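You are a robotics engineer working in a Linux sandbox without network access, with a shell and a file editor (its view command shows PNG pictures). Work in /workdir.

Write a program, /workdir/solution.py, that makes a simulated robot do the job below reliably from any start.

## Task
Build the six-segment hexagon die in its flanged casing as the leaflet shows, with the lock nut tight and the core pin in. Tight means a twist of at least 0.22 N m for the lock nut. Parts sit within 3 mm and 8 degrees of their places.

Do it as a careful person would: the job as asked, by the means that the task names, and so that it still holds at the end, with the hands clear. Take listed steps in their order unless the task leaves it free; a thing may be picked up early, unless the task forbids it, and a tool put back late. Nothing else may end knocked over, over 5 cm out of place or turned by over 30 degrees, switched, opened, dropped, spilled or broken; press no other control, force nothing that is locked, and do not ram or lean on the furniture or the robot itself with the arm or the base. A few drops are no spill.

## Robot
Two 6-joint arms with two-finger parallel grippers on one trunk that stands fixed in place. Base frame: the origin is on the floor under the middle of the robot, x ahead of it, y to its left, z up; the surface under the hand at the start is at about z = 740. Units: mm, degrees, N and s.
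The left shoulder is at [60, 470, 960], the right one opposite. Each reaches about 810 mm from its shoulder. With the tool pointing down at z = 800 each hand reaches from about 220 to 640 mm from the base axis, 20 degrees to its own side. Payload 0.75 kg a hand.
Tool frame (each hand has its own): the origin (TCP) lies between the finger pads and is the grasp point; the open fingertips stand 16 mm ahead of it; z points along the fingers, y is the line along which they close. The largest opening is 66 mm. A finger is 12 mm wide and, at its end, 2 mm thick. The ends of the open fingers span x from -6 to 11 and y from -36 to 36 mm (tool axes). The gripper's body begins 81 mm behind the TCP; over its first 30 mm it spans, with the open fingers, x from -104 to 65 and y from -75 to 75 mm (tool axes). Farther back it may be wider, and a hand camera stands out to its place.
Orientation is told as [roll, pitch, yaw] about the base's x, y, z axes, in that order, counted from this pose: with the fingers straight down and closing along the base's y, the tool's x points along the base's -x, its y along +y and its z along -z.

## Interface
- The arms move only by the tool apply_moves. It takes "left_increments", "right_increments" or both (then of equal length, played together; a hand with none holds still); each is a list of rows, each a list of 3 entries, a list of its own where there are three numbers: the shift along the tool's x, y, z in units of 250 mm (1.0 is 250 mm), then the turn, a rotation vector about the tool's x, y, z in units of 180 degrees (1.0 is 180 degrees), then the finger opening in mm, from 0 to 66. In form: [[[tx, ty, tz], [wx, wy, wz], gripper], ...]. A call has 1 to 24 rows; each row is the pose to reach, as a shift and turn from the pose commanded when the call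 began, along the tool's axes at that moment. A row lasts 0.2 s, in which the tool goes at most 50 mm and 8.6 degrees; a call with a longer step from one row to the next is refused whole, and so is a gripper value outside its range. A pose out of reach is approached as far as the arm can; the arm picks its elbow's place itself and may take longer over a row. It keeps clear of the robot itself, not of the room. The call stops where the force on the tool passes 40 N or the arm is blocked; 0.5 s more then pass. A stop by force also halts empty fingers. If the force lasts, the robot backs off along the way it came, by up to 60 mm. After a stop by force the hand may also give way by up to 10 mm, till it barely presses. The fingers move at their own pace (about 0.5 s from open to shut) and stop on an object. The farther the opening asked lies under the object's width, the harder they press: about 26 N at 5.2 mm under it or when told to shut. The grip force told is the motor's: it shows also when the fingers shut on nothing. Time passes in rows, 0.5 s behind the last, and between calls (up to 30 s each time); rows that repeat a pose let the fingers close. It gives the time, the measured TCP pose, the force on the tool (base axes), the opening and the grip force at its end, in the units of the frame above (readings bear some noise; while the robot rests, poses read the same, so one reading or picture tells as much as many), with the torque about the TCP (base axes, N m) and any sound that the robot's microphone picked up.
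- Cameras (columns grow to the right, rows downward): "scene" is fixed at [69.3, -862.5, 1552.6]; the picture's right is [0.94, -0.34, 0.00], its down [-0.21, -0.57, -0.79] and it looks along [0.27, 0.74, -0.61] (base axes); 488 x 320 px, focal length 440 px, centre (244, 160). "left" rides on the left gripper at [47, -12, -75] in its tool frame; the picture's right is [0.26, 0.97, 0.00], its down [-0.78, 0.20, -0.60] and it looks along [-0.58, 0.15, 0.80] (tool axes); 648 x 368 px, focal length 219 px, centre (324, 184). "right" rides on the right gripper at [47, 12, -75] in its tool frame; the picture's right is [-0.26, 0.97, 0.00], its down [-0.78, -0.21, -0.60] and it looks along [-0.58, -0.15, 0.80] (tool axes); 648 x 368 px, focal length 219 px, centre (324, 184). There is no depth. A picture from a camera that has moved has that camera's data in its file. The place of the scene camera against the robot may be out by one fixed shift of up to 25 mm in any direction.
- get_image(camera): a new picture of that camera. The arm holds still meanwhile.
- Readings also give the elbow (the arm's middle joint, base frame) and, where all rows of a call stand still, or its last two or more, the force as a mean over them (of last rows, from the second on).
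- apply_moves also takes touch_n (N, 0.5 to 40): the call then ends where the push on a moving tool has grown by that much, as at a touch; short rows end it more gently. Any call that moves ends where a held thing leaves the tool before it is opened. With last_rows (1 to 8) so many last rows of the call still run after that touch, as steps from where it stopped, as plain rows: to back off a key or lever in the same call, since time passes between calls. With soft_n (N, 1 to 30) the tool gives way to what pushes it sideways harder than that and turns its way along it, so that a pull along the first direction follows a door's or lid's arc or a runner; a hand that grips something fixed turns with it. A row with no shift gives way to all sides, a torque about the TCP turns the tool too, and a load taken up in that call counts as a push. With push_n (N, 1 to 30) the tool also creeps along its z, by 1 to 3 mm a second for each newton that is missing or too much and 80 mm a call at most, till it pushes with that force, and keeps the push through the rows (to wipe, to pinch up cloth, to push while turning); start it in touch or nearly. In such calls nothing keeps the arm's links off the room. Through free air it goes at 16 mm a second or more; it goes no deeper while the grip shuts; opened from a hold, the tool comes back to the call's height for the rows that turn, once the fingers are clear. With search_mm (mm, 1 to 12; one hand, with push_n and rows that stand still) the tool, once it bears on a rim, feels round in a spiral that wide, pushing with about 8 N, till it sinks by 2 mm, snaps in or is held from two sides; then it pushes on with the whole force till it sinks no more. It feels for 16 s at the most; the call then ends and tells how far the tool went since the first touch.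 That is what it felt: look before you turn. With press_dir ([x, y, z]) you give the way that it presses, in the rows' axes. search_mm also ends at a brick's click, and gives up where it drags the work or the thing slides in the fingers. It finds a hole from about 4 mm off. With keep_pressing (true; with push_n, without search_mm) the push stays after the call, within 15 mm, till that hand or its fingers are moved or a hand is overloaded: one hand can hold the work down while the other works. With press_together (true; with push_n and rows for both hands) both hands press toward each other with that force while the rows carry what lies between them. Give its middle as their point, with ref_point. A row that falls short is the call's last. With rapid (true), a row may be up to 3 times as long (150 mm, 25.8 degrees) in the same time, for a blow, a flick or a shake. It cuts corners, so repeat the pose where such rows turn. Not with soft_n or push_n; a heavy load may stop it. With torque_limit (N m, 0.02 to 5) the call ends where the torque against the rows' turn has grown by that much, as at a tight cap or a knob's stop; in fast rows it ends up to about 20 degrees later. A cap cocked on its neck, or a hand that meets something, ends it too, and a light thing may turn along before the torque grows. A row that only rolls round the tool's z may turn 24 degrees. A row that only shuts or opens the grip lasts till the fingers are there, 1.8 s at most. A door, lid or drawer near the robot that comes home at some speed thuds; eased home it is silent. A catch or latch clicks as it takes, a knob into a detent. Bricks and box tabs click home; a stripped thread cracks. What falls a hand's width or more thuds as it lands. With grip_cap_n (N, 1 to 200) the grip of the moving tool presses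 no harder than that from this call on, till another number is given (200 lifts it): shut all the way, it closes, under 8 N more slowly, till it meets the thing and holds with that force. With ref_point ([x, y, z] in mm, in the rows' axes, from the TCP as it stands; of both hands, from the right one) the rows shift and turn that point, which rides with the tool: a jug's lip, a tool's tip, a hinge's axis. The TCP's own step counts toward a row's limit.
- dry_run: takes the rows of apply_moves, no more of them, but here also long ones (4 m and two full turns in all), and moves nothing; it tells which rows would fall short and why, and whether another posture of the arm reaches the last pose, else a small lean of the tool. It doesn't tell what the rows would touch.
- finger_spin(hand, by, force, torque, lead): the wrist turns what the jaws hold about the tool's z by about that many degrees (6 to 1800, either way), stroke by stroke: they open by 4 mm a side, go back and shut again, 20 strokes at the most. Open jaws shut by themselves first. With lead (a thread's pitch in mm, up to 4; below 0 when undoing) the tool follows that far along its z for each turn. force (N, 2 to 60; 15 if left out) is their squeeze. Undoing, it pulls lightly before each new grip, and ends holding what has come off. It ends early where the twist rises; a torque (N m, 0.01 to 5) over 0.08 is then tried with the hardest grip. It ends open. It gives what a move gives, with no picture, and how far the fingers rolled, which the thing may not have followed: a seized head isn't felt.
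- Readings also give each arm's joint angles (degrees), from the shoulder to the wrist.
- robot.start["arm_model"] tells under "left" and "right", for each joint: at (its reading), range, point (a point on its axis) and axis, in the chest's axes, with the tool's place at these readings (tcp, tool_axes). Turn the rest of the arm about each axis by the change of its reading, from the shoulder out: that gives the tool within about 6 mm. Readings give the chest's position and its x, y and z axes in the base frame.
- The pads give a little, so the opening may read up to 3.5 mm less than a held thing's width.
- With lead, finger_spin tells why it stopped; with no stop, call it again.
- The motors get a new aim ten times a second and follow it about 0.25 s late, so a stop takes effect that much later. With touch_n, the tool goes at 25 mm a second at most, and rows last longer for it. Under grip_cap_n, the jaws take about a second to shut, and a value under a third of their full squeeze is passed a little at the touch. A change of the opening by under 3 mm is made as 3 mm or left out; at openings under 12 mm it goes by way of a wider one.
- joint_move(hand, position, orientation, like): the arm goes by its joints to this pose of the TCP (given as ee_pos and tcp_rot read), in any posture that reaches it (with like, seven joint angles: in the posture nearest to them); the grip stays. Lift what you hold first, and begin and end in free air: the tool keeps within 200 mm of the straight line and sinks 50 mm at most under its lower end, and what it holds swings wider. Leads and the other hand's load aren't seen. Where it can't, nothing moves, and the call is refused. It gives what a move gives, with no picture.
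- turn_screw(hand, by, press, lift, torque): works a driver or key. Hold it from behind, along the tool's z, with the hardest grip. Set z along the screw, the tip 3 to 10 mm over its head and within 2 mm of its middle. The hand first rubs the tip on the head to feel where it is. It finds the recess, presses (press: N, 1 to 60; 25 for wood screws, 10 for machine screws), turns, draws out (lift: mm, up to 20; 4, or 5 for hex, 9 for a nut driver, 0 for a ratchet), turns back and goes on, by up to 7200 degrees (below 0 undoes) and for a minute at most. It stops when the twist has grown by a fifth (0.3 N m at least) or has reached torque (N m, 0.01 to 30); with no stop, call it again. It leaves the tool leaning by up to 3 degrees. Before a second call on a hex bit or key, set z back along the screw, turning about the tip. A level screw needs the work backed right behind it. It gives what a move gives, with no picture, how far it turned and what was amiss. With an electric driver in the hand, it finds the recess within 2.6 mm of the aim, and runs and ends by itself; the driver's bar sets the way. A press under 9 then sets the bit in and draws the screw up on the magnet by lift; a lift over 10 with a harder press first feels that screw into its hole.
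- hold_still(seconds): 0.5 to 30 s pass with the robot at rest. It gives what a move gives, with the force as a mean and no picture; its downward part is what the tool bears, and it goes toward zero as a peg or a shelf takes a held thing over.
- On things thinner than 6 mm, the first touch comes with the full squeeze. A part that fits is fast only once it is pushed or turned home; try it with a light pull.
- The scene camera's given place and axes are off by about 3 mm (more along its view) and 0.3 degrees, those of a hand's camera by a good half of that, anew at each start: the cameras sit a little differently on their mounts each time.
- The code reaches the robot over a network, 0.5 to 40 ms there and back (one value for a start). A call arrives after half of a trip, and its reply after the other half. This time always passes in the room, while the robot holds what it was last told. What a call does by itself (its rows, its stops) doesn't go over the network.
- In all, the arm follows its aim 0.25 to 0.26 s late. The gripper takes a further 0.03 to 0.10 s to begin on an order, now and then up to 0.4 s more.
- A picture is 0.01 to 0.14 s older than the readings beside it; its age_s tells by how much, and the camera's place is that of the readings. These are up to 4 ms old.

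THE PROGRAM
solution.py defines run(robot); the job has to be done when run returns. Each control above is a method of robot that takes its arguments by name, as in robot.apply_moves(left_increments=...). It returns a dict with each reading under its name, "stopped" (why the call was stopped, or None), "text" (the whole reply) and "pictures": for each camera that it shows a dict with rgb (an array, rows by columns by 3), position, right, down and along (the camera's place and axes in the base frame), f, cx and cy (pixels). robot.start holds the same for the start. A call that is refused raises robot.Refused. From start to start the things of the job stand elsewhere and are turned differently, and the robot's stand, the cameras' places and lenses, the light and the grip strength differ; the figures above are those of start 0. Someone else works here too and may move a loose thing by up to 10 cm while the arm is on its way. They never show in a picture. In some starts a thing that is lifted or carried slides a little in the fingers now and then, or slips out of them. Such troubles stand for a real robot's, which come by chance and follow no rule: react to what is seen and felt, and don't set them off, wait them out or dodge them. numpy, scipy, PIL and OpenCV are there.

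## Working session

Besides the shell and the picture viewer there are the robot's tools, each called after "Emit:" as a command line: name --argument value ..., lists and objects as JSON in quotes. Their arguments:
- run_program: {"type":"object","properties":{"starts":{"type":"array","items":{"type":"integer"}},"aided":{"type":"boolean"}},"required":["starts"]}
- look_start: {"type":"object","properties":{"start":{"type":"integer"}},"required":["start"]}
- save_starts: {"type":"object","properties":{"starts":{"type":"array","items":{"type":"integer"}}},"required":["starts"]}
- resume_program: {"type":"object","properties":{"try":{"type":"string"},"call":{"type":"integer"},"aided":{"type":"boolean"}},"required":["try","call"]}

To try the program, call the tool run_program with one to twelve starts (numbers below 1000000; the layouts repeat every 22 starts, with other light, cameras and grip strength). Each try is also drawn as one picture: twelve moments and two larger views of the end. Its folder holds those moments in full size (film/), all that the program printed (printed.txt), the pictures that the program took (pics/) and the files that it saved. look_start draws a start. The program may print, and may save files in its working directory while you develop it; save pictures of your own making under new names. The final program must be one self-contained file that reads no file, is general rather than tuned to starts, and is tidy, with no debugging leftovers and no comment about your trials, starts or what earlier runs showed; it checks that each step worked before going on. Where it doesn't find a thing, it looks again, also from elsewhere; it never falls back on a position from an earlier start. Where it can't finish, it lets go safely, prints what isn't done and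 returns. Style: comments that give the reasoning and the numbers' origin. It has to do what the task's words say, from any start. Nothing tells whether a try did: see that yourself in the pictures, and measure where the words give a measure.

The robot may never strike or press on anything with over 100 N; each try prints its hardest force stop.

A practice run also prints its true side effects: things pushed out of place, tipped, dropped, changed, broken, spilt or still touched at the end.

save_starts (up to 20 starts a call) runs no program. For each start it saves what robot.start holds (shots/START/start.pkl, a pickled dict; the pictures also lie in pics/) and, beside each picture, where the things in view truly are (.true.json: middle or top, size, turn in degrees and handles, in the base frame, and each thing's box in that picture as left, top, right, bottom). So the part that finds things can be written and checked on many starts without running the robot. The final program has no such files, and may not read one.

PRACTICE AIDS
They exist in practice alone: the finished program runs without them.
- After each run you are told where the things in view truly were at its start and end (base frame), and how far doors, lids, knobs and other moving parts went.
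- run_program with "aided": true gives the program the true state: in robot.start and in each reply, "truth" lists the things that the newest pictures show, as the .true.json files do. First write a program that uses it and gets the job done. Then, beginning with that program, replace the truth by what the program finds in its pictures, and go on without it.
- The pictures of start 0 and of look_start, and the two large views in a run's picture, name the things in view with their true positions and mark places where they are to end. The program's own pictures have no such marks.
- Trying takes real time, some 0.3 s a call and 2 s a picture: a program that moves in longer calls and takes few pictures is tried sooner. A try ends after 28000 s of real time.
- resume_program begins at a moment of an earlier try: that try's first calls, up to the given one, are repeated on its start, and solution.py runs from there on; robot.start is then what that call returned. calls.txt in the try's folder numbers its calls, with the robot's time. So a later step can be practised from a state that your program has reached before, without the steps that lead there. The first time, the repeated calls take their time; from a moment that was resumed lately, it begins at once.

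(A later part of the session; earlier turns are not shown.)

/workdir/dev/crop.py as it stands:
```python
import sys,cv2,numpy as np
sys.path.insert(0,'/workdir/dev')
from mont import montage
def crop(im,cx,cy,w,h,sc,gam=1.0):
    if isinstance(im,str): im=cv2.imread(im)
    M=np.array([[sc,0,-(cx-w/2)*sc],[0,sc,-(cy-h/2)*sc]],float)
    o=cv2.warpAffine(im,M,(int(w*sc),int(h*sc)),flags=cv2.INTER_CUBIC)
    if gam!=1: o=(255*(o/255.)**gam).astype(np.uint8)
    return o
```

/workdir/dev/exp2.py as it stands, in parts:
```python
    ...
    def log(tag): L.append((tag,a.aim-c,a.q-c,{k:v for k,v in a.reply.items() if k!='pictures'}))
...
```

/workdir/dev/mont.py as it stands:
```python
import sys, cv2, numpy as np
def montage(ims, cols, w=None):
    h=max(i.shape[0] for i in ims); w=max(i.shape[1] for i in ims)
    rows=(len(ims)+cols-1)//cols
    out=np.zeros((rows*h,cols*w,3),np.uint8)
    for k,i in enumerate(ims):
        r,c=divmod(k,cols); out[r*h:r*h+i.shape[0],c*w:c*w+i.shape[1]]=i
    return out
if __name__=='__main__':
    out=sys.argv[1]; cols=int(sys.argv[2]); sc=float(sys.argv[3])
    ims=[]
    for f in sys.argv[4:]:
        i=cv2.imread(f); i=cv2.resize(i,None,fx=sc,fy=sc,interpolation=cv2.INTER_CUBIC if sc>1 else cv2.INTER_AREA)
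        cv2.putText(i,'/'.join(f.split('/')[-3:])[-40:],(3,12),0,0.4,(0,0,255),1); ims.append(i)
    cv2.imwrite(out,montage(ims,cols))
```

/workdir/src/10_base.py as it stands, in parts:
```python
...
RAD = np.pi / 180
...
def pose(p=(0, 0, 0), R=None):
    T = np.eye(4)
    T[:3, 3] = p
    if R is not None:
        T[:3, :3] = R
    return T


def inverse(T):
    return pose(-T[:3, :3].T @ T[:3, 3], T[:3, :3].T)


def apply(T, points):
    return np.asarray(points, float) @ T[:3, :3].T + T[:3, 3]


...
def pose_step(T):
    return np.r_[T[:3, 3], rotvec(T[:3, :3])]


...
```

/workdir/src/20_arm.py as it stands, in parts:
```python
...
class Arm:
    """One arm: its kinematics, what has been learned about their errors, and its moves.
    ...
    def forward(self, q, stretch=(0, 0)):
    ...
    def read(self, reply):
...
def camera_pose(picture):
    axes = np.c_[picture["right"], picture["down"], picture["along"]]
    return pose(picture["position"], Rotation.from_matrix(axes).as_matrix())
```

View /workdir/v/a.png

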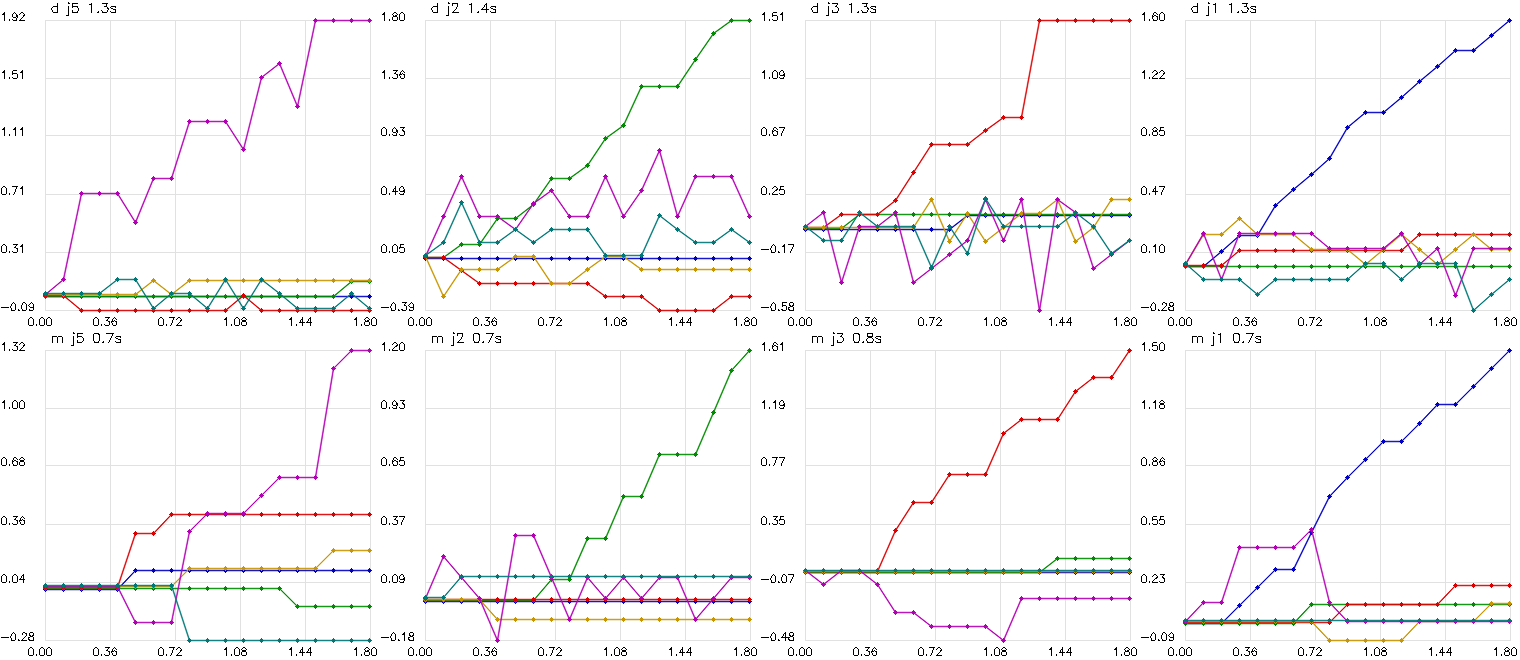

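```bash
cd /workdir && cat > /tmp/a.py <<'EOF'
import sys,pickle; sys.path.insert(0,'/workdir/dev')
exec(open('/workdir/src/10_base.py').read()+open('/workdir/src/20_arm.py').read())
np.set_printoptions(precision=2,suppress=True,linewidth=220,floatmode='fixed',sign=' ')
class R: start=pickle.load(open('/workdir/shots/1/start.pkl','rb'))
a=Arm(R,'right')
def tau(r):
    q=np.array(r['right_joint angles'])[[0,1,3,4,5,6]]; now=a.forward(q)
    J=np.array([pose_step(pose(-now[:3, 3]) @ a.forward(q + d) @ inverse(now) @ pose(now[:3, 3])) for d in np.eye(6) * .1]).T / .1
    J[:3]/=RAD*1000
    return q,J.T@np.r_[r['right_wrist_force'],r['right_torque']]
for run,tags in (('010',('d4','m4','m0')),('009',('j0',))):
  L=pickle.load(open(f'/workdir/runs/{run}_start1/log.pkl','rb'))
  for t in tags:
    ls=[l for l in L if l[0]==t]; q0=tau(ls[0][3])[0]
    for l in ls: q,T=tau(l[3]); print(t,'%.1f'%l[1].max(),q-q0,T)
EOF
python3 /tmp/a.py
```

```text
d4 0.0 [ 0.00  0.00  0.00  0.00  0.00  0.00] [-0.06 -0.06  0.02  0.04  0.02  0.02]
d4 0.1 [ 0.00  0.00  0.00  0.00  0.10  0.00] [-0.48 -0.31  0.04 -0.18  0.18 -0.01]
d4 0.2 [ 0.00  0.00 -0.10  0.00  0.70  0.00] [-0.04  0.08  0.35 -0.02  0.26 -0.04]
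d4 0.3 [ 0.00  0.00 -0.10  0.00  0.70  0.00] [ 0.04  0.11  0.45  0.03  0.29 -0.03]
d4 0.4 [ 0.00  0.00 -0.10  0.00  0.70  0.10] [ 0.24  0.14  0.24  0.12  0.15  0.05]
d4 0.5 [ 0.00  0.00 -0.10  0.00  0.50  0.10] [ 0.30 -0.40 -0.68  0.15 -0.35  0.02]
d4 0.6 [ 0.00  0.00 -0.10  0.10  0.80 -0.10] [-0.04 -0.12 -0.20 -0.01 -0.08 -0.00]
d4 0.7 [ 0.00  0.00 -0.10  0.00  0.80  0.00] [ 0.31 -0.38 -0.36  0.08 -0.13 -0.01]
d4 0.8 [ 0.00  0.00 -0.10  0.10  1.20  0.00] [ 0.10  0.08  0.40  0.03  0.29  0.03]
d4 0.9 [ 0.00  0.00 -0.10  0.10  1.20 -0.10] [ 0.40 -0.15  0.26  0.15  0.26 -0.02]
d4 1.0 [ 0.00  0.00 -0.10  0.10  1.20  0.10] [-0.48  0.23  0.17 -0.12  0.08  0.05]
d4 1.1 [ 0.00  0.00  0.00  0.10  1.00 -0.10] [ 0.11 -0.05 -0.49  0.04 -0.35 -0.04]
d4 1.2 [ 0.00  0.00 -0.10  0.10  1.50  0.10] [-0.11 -0.32 -0.04 -0.02  0.14  0.02]
d4 1.3 [ 0.00  0.00 -0.10  0.10  1.60  0.00] [ 0.02 -0.33 -0.19  0.02  0.02  0.01]
d4 1.4 [ 0.00  0.00 -0.10  0.10  1.30 -0.10] [-0.07 -0.51 -0.60 -0.05 -0.28 -0.03]
d4 1.5 [ 0.00  0.00 -0.10  0.10  1.90 -0.10] [ 0.11  0.03  0.15  0.06  0.10 -0.00]
d4 1.6 [ 0.00  0.00 -0.10  0.10  1.90 -0.10] [-0.21 -0.42 -0.26 -0.02 -0.02  0.01]
d4 1.7 [ 0.00  0.10 -0.10  0.10  1.90  0.00] [ 0.02 -0.21  0.01  0.05  0.14  0.03]
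d4 1.8 [ 0.00  0.10 -0.10  0.10  1.90 -0.10] [ 0.15 -0.18 -0.15  0.09 -0.05 -0.03]
m4 0.0 [ 0.00  0.00  0.00  0.00  0.00  0.00] [ 0.13  0.07  0.31  0.08  0.21  0.01]
m4 0.1 [ 0.00  0.00  0.00  0.00  0.00  0.00] [-0.07 -0.10 -0.29  0.05 -0.18  0.05]
m4 0.2 [ 0.00  0.00  0.00  0.00  0.00  0.00] [ 0.06 -0.13 -0.49  0.08 -0.32  0.04]
m4 0.3 [ 0.00  0.00  0.00  0.00  0.00  0.00] [-0.35  0.24 -0.09 -0.06 -0.14  0.04]
m4 0.4 [ 0.00  0.00  0.00  0.00  0.00  0.00] [-0.33 -0.29 -0.43 -0.10 -0.22  0.02]
m4 0.5 [ 0.10  0.00  0.30  0.00 -0.20  0.00] [-0.20 -0.65 -1.37 -0.05 -0.77  0.02]
m4 0.6 [ 0.10  0.00  0.30  0.00 -0.20  0.00] [-0.48 -0.47 -1.14 -0.12 -0.69  0.01]
m4 0.7 [ 0.10  0.00  0.40  0.00 -0.20  0.00] [-0.66 -0.29 -0.82 -0.24 -0.50  0.03]
m4 0.8 [ 0.10  0.00  0.40  0.10  0.30 -0.30] [ 0.22  0.11  0.05  0.08 -0.04  0.00]
m4 0.9 [ 0.10  0.00  0.40  0.10  0.40 -0.30] [-0.45  0.21  0.07 -0.20 -0.06 -0.02]
m4 1.0 [ 0.10  0.00  0.40  0.10  0.40 -0.30] [ 0.07  0.14 -0.35 -0.00 -0.39 -0.02]
m4 1.1 [ 0.10  0.00  0.40  0.10  0.40 -0.30] [-0.33  0.37  0.10 -0.12 -0.11  0.01]
m4 1.2 [ 0.10  0.00  0.40  0.10  0.50 -0.30] [-0.30  0.05 -0.21 -0.14 -0.22 -0.02]
m4 1.3 [ 0.10  0.00  0.40  0.10  0.60 -0.30] [-0.18 -0.04 -0.36 -0.05 -0.29 -0.03]
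m4 1.4 [ 0.10 -0.10  0.40  0.10  0.60 -0.30] [-0.16 -0.43 -0.84 -0.09 -0.51 -0.03]
m4 1.5 [ 0.10 -0.10  0.40  0.10  0.60 -0.30] [-0.20 -0.11 -1.12 -0.09 -0.85 -0.02]
m4 1.6 [ 0.10 -0.10  0.40  0.20  1.20 -0.30] [-0.48  0.14  0.00 -0.18 -0.08  0.03]
m4 1.7 [ 0.10 -0.10  0.40  0.20  1.30 -0.30] [ 0.12 -0.13  0.22  0.06  0.21 -0.00]
m4 1.8 [ 0.10 -0.10  0.40  0.20  1.30 -0.30] [ 0.17 -0.09 -0.44  0.09 -0.31 -0.03]
m0 0.0 [ 0.00  0.00  0.00  0.00  0.00  0.00] [ 0.05 -0.29 -0.38 -0.02 -0.19 -0.02]
m0 0.1 [ 0.00  0.00  0.00  0.00  0.10  0.00] [-0.48 -0.20  0.02 -0.23  0.08 -0.04]
m0 0.2 [ 0.00  0.00  0.00  0.00  0.10  0.00] [-0.40 -0.17  0.18 -0.17  0.20 -0.01]
m0 0.3 [ 0.10  0.00  0.00  0.00  0.40  0.00] [-0.04 -0.23  0.15  0.01  0.19  0.01]
m0 0.4 [ 0.20  0.00  0.00  0.00  0.40  0.00] [-0.07  0.08  0.60 -0.03  0.41  0.01]
m0 0.5 [ 0.30  0.00  0.00  0.00  0.40  0.00] [-0.20 -0.10  0.40 -0.08  0.36  0.01]
m0 0.6 [ 0.30  0.00  0.00  0.00  0.40  0.00] [-0.13  0.26  0.57 -0.10  0.31 -0.01]
m0 0.7 [ 0.50  0.10  0.00  0.00  0.50  0.00] [ 0.32  0.39  1.02  0.10  0.58 -0.03]
m0 0.8 [ 0.70  0.10  0.00 -0.10  0.10  0.00] [-0.21 -0.54 -0.70 -0.03 -0.28  0.01]
m0 0.9 [ 0.80  0.10  0.10 -0.10  0.00  0.00] [-0.02 -0.11 -0.35 -0.01 -0.22  0.01]
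m0 1.0 [ 0.90  0.10  0.10 -0.10  0.00  0.00] [-0.23 -0.65 -0.64 -0.11 -0.17 -0.01]
m0 1.1 [ 1.00  0.10  0.10 -0.10  0.00  0.00] [ 0.01 -0.41 -0.60  0.02 -0.29 -0.00]
m0 1.2 [ 1.00  0.10  0.10 -0.10  0.00  0.00] [-0.03 -0.71 -0.89 -0.03 -0.37 -0.08]
m0 1.3 [ 1.10  0.10  0.10  0.00  0.00  0.00] [-0.26 -0.19 -0.04 -0.12  0.03  0.03]
m0 1.4 [ 1.20  0.10  0.10  0.00  0.00  0.00] [-0.23 -0.15 -0.01 -0.14  0.07  0.03]
m0 1.5 [ 1.20  0.10  0.20  0.00  0.00  0.00] [-0.59 -0.20 -0.19 -0.22 -0.06  0.03]
m0 1.6 [ 1.30  0.10  0.20  0.00  0.00  0.00] [-0.54  0.07  0.05 -0.25  0.02  0.01]
m0 1.7 [ 1.40  0.10  0.20  0.10  0.00  0.00] [-0.04 -0.07 -0.02 -0.06  0.03 -0.01]
m0 1.8 [ 1.50  0.10  0.20  0.10  0.00  0.00] [-0.14 -0.40  0.02 -0.12  0.20 -0.01]
j0 0.0 [ 0.00  0.00  0.00  0.00  0.00  0.00] [-0.10 -0.17 -0.01 -0.02  0.07 -0.01]
j0 0.1 [ 0.00  0.00  0.00  0.00  0.00  0.00] [-0.26  0.20  0.22 -0.09  0.09  0.01]
j0 0.2 [ 0.00  0.00  0.00  0.00  0.00  0.00] [-0.26  0.09  0.03 -0.11  0.02  0.02]
j0 0.3 [ 0.10  0.00  0.10  0.00 -0.20  0.00] [-0.38 -0.43 -0.75 -0.13 -0.40  0.05]
j0 0.4 [ 0.20  0.00  0.10  0.00 -0.10  0.00] [ 0.26  0.04 -0.08  0.13 -0.10  0.03]
j0 0.5 [ 0.20  0.00  0.10  0.00 -0.10  0.00] [ 0.09  0.10  0.17  0.06  0.10 -0.00]
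j0 0.6 [ 0.30  0.00  0.10  0.00 -0.10  0.00] [ 0.46  0.10  0.12  0.17  0.07  0.01]
j0 0.7 [ 0.40  0.00  0.10  0.00 -0.20  0.00] [-0.10 -0.25 -0.50 -0.03 -0.26 -0.01]
j0 0.8 [ 0.50  0.00  0.20  0.00 -0.30  0.00] [-0.22 -0.32 -0.59 -0.08 -0.30 -0.00]
j0 0.9 [ 0.60 -0.10  0.30  0.00 -0.40  0.00] [-0.46 -0.11 -0.60 -0.13 -0.40  0.03]
j0 1.0 [ 0.80 -0.10  0.30  0.00 -0.40  0.00] [ 0.01  0.37  0.19  0.03 -0.00  0.02]
j0 1.1 [ 0.90 -0.10  0.40  0.00 -0.40  0.00] [-0.28 -0.33 -0.84 -0.14 -0.51 -0.02]
j0 1.2 [ 1.00 -0.10  0.40  0.00 -0.40  0.00] [-0.03 -0.15 -0.60  0.04 -0.42  0.02]
j0 1.3 [ 1.10 -0.10  0.40  0.00 -0.30  0.00] [ 0.03 -0.01  0.16  0.08  0.12  0.06]
j0 1.4 [ 1.10 -0.10  0.40  0.00 -0.30  0.00] [ 0.06 -0.15 -0.23  0.08 -0.11  0.01]
j0 1.5 [ 1.20 -0.10  0.40  0.00 -0.30  0.00] [-0.49 -0.31 -0.35 -0.16 -0.13  0.02]
j0 1.6 [ 1.30 -0.10  0.40  0.00 -0.20  0.00] [ 0.33 -0.23 -0.30  0.13 -0.14 -0.01]
j0 1.7 [ 1.40 -0.10  0.40 -0.10 -0.20  0.00] [-0.03 -0.34 -0.43 -0.02 -0.23 -0.01]
j0 1.8 [ 1.40 -0.10  0.60  0.10 -0.60  0.00] [ 0.10 -0.66 -1.08  0.07 -0.56  0.07]
j0 1.9 [ 1.40 -0.10  0.60  0.10 -0.60  0.00] [ 0.13 -0.33 -0.86  0.07 -0.55  0.03]
j0 2.0 [ 1.70 -0.10  0.60  0.10 -0.30 -0.10] [ 0.09  0.19  0.41  0.07  0.22  0.01]
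```

```bash
cd /workdir
python3 dev/mont.py v/a.png 3 0.8 $(ls runs/007_start3/pics/*left.png runs/007_start3/pics/*right.png | grep -v 000_) runs/007_start3/pics/000_scene.png
```

```text
(no output)
```

View /workdir/v/a.png

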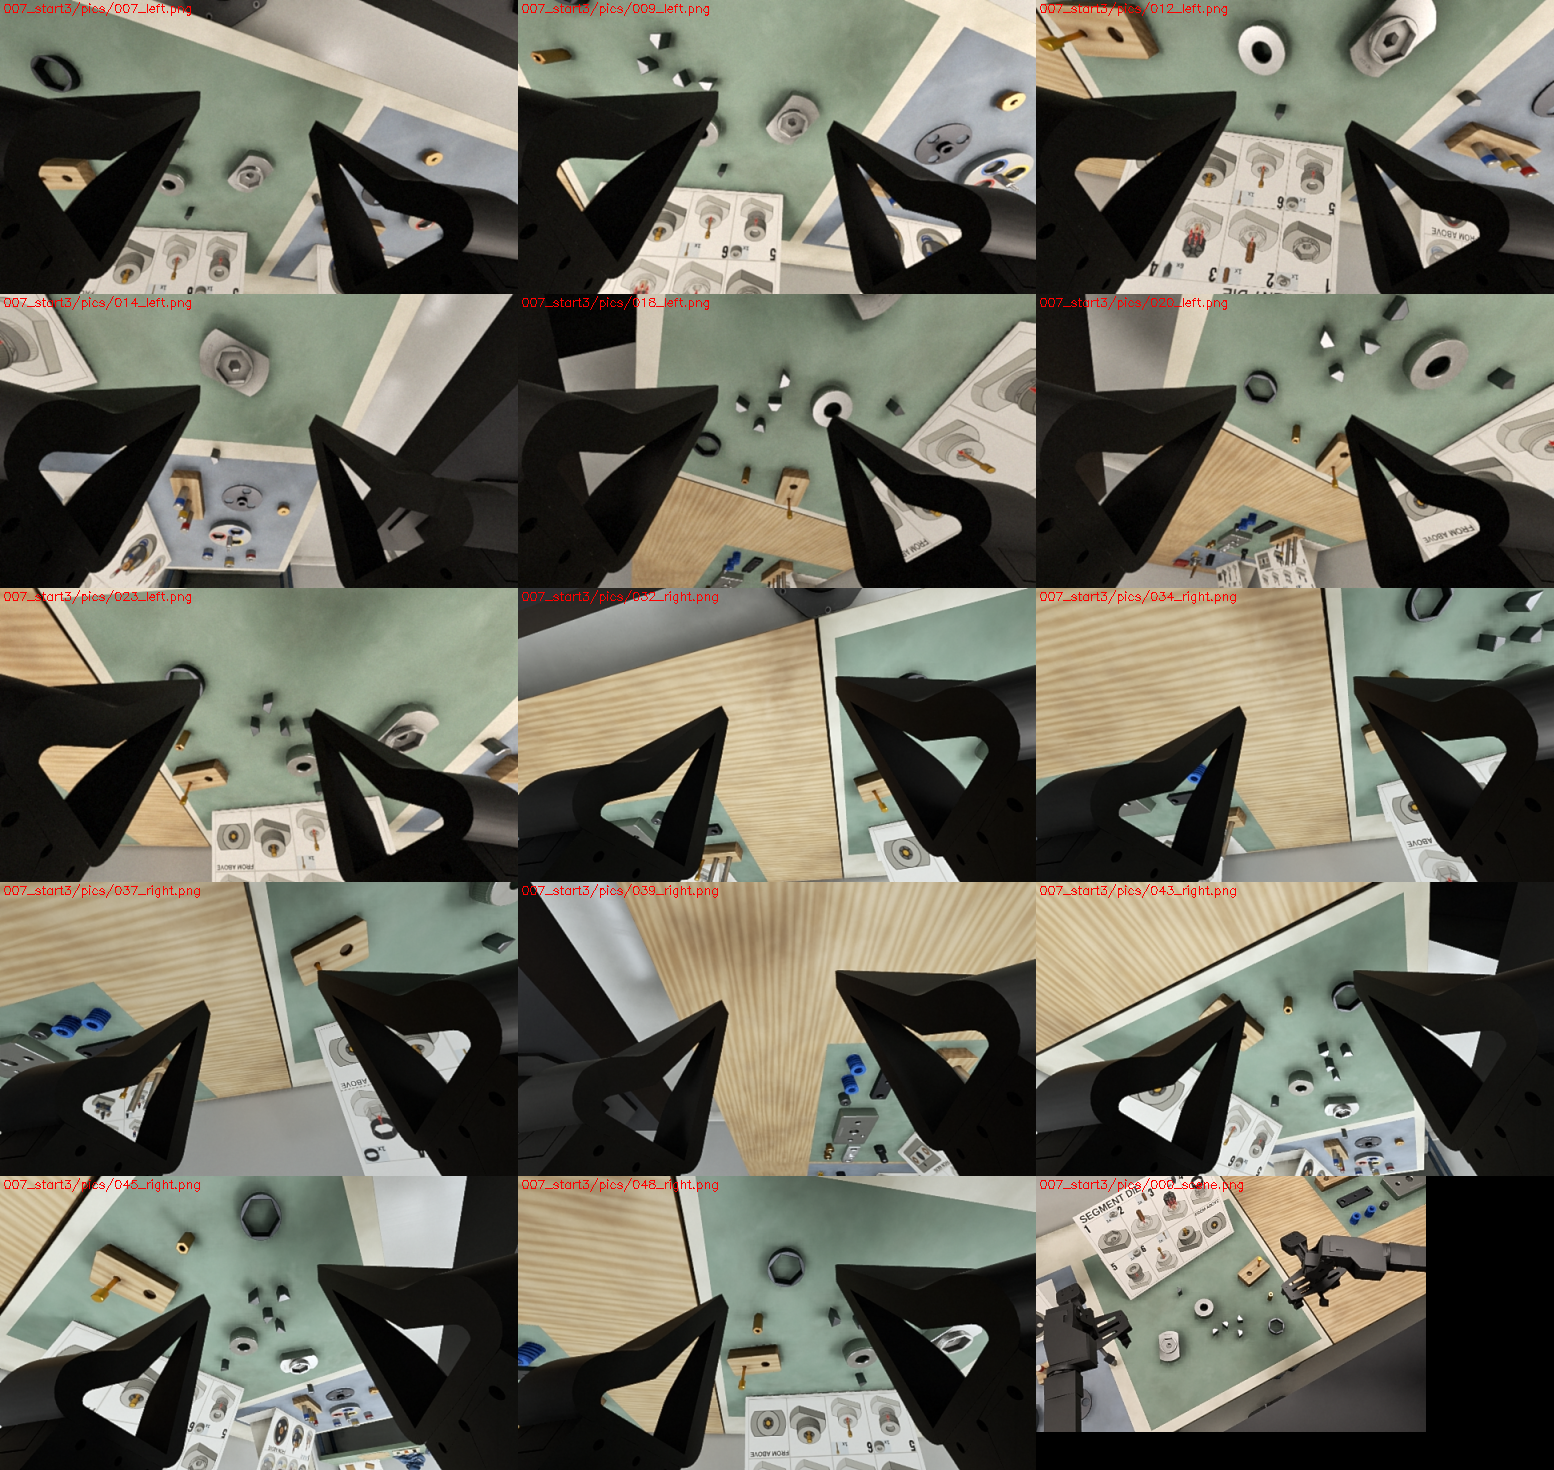

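```bash
cd /workdir && ls runs/005_start0/ && cat > /tmp/a.py <<'EOF'
import sys,pickle; sys.path.insert(0,'/workdir/dev')
exec(open('/workdir/src/10_base.py').read())
from mont import montage
st,LOG=pickle.load(open('/workdir/runs/006_start14/log.pkl','rb'))
ls=[l for l in LOG if l[0]=='pic' and l[1]=='right']
print([l[2] for l in ls])
M=pose([47.04,12.62,-74.2],np.c_[[-0.2556,0.9668,0],[-0.7757,-0.205,-0.5969],[-0.577,-0.1526,0.8023]])
F=np.array([[-3,0,16],[7,0,16],[-3,2,16],[7,2,16],[-26,6.8,-60],[22,6.8,-60],[22,32,-60],[-26,32,-60.]])
ims=[]
for l in ls:
    if l[2] in('g66','g50','g20','g12'):
        im=(255*(l[3]['rgb'][:,:,::-1]/255.)**.55).astype(np.uint8).copy(); o=l[4]['right_opening']
        for s in (1,-1):
            P=apply(inverse(M),(F+[0,o/2,0])*[1,s,1]); uv=P[:,:2]/P[:,2:]*219.3+[323.5,183.5]
            cv2.polylines(im,[cv2.convexHull((uv*16).astype(np.int32))],True,(0,0,255),1,cv2.LINE_AA,4)
        ims.append(im)
cv2.imwrite('/workdir/v/a.png',montage(ims,2))
EOF
python3 /tmp/a.py
```

```text
D.pkl
calls.txt
casing0.png
casing1.png
casing2.png
casing3.png
film
film.png
log.pkl
nut0.png
nut1.png
nut2.png
nut3.png
pics
printed.txt
ring0.png
ring1.png
ring2.png
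ring3.png
seg0.png
seg1.png
seg2.png
seg3.png
segb0.png
segb1.png
segb2.png
segb3.png
solution.py
['0', '1', '2', '3', '4', '5', '6', '7', '8', '9', '10', '11', '12', '13', '14', '15', '16', '17', '18', '19', '20', '21', '22', '23', '24', '25', 'g50', 'g35', 'g20', 'g12', 'g0', 'g66']
```

View /workdir/v/a.png

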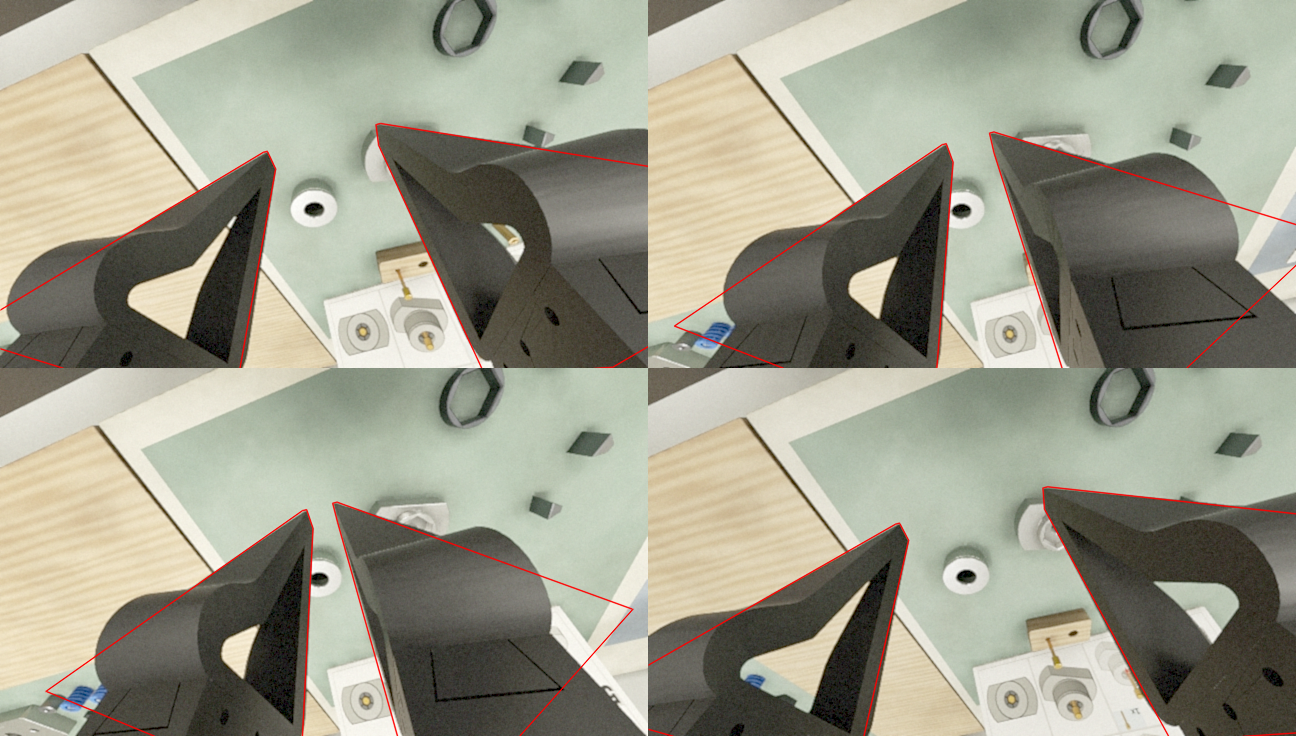

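```bash
cd /workdir && python3 - <<'EOF'
import sys; sys.path.insert(0,'dev')
from crop import *
import glob
fs=['casing0','casing2','nut0','ring1','seg0','segb1']
ims=[]
for f in fs:
    im=cv2.imread(f'runs/005_start0/{f}.png'); print(im.shape)
    ims.append(crop(im,324,90,260,180,2,0.7))
cv2.imwrite('v/a.png',montage(ims,3))
EOF
```

```text
(368, 648, 3)
(368, 648, 3)
(368, 648, 3)
(368, 648, 3)
(368, 648, 3)
(368, 648, 3)
```

View /workdir/v/a.png

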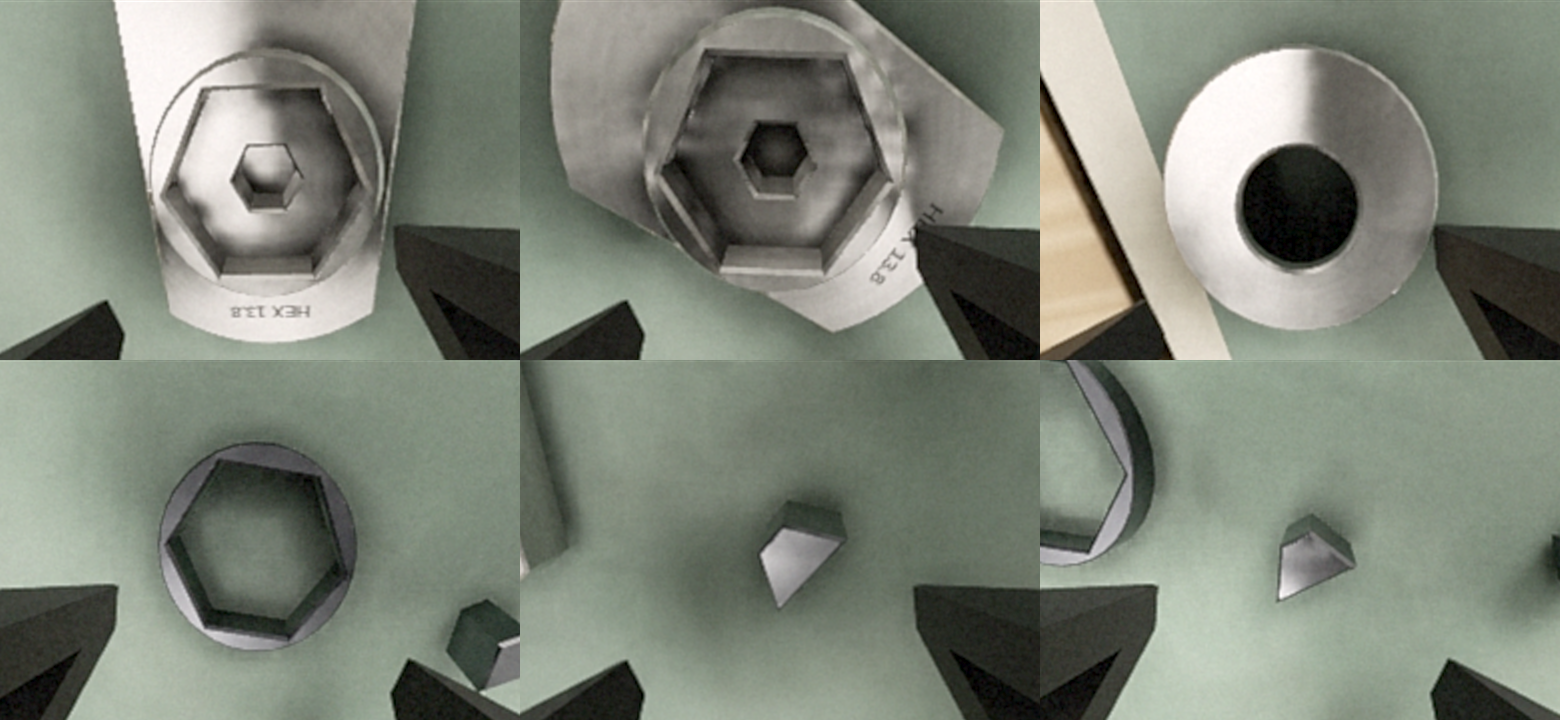

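```bash
cd /workdir && cat > /tmp/a.py <<'EOF'
import sys,pickle; sys.path.insert(0,'/workdir/dev')
exec(open('/workdir/src/10_base.py').read()+open('/workdir/src/20_arm.py').read())
np.set_printoptions(precision=2,suppress=True,linewidth=220,floatmode='fixed',sign=' ')
for s in range(0,11,2):
    st,LOG=pickle.load(open(f'/workdir/runs/007_start{s}/log.pkl','rb'))
    class R: start=st
    for n in ('left','right'):
        a=Arm(R,n); X=np.array([pose_step(inverse(a.mount)@inverse(a.forward(l[3]))@camera_pose(l[2])) for l in LOG if l[0]==n])
        print(s,n,a.mount[:3,3],X.mean(0),X.std(0),st['pictures'][n]['f'])
print(st.keys()); print(st['text'][:1500])
EOF
python3 /tmp/a.py | cut -c1-260 | head -40; python3 - <<'EOF'
import json,glob
for s in range(22):
    for f in glob.glob(f'/workdir/shots/{s}/pics/*.true.json'):
        for t in json.load(open(f))['things']:
            if 'leaflet' in t['name'] or 'mat' in t['name']: print(s,t['name'],t['centre'],t['yaw'],t['size'],end=' | ')
print(); print([t for t in json.load(open('/workdir/shots/6/pics/000_scene.true.json'))['things'] if 'eject' in t['name'] or 'block' in t['name']])
EOF
```

```text
0 left [ 48.14 -12.28 -75.36] [-0.33  0.07  0.29  0.05 -0.03 -0.03] [ 0.69  0.29  0.32  0.05  0.04  0.06] 219.3
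0 right [ 46.77  12.25 -74.18] [-0.02 -0.16 -0.05 -0.04 -0.05 -0.02] [ 0.30  0.22  0.23  0.06  0.03  0.03] 219.3
2 left [ 47.07 -13.74 -75.26] [ 0.60  0.07  0.28 -0.05 -0.02 -0.04] [ 0.38  0.46  0.39  0.08  0.05  0.05] 219.3
2 right [ 47.06  12.86 -73.79] [-0.12  0.24 -0.14  0.06  0.01  0.03] [ 0.32  0.27  0.23  0.07  0.04  0.06] 219.3
4 left [ 47.36 -11.79 -75.29] [-0.25 -0.33 -0.14  0.01  0.03 -0.03] [ 0.41  0.32  0.28  0.04  0.04  0.02] 219.3
4 right [ 46.94  11.99 -74.10] [ 0.09 -0.14 -0.31  0.05 -0.09  0.00] [ 0.20  0.31  0.32  0.05  0.02  0.04] 219.3
6 left [ 47.37 -12.03 -74.97] [-0.06  0.01 -0.33 -0.02 -0.03 -0.05] [ 0.26  0.33  0.35  0.03  0.02  0.03] 219.3
6 right [ 46.83  12.26 -74.54] [-0.16 -0.42 -0.18 -0.02 -0.01 -0.02] [ 0.28  0.25  0.14  0.02  0.03  0.02] 219.3
8 left [ 46.98 -11.24 -74.56] [-0.41  0.01 -0.62  0.05  0.00  0.05] [ 0.32  0.49  0.35  0.04  0.04  0.03] 219.3
8 right [ 47.59  12.07 -74.06] [ 0.16  0.06  0.17  0.01 -0.00  0.03] [ 0.22  0.30  0.32  0.04  0.03  0.03] 219.3
10 left [ 47.81 -11.85 -74.88] [-0.28  0.16 -0.16  0.02  0.07  0.01] [ 0.45  0.39  0.26  0.04  0.04  0.03] 219.3
10 right [ 47.05  12.23 -74.33] [-0.11 -0.15  0.00  0.05  0.03  0.04] [ 0.23  0.25  0.32  0.06  0.06  0.03] 219.3
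dict_keys(['stopped', 'text', 'clock', 'left_ee_pos', 'left_tcp_rot', 'left_wrist_force', 'left_torque', 'left_opening', 'left_grasp_force', 'left_joint angles', 'left_elbow', 'right_ee_pos', 'right_tcp_rot', 'right_wrist_force', 'right_torque', 'right_opening
clock: 0.0
left_ee_pos: [372.3, 322.4, 1044.5]
left_tcp_rot: [0.5, 1.0, 0.0]
left_wrist_force: [0.7, 0.0, 0.3]
left_torque: [-0.01, -0.01, 0.04]
left_opening: 66.0
left_grasp_force: 0.0
left_joint angles: [25.3, -1.8, 0.0, 95.2, 0.0, 87.7, 25.2]
left_elbow: [105.0, 449.0, 1261.8]
right_ee_pos: [383.0, -635.1, 1034.8]
right_tcp_rot: [0.7, 1.4, -0.1]
right_wrist_force: [-0.5, -0.1, 0.0]
right_torque: [0.02, 0.03, 0.0]
right_opening: 66.0
right_grasp_force: 0.0
right_joint angles: [-27.0, 1.8, 0.0, 92.6, -0.1, 87.1, -27.0]
right_elbow: [122.0, -501.2, 1258.0]
chest position: [0.0, 0.1, 960.1]
chest axes: [[1.0, 0.0, 0.0], [0.0, 1.0, 0.0], [0.0, 0.0, 1.0]]
9 leaflet [775.0, -38.0, 873.0] -89.0 [420.0, 193.0, 265.0] | 9 leaflet [775.0, -38.0, 873.0] -89.0 [420.0, 193.0, 265.0] | 9 leaflet [775.0, -38.0, 873.0] -89.0 [420.0, 193.0, 265.0] | 11 leaflet [728.0, 51.0, 873.0] -94.0 [420.0, 193.0, 265.0] | 11 leaflet [728.0, 51.0, 873.0] -94.0 [420.0, 193.0, 265.0] | 11 leaflet [728.0, 51.0, 873.0] -94.0 [420.0, 193.0, 265.0] | 
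[{'name': 'hex ejector', 'centre': [365.0, -138.0, 747.0], 'size': [13.0, 15.0, 38.0], 'yaw': -37.0, 'tilt': 90, 'foot_top_z': [737.0, 757.0], 'box': [255, 171, 268, 180]}, {'name': 'pin block', 'centre': [525.0, -145.0, 753.0], 'size': [98.0, 56.0, 26.0], 'yaw': -53.0, 'tilt': 0, 'foot_top_z': [740.0, 766.0], 'box': [200, 146, 226, 177]}]
```

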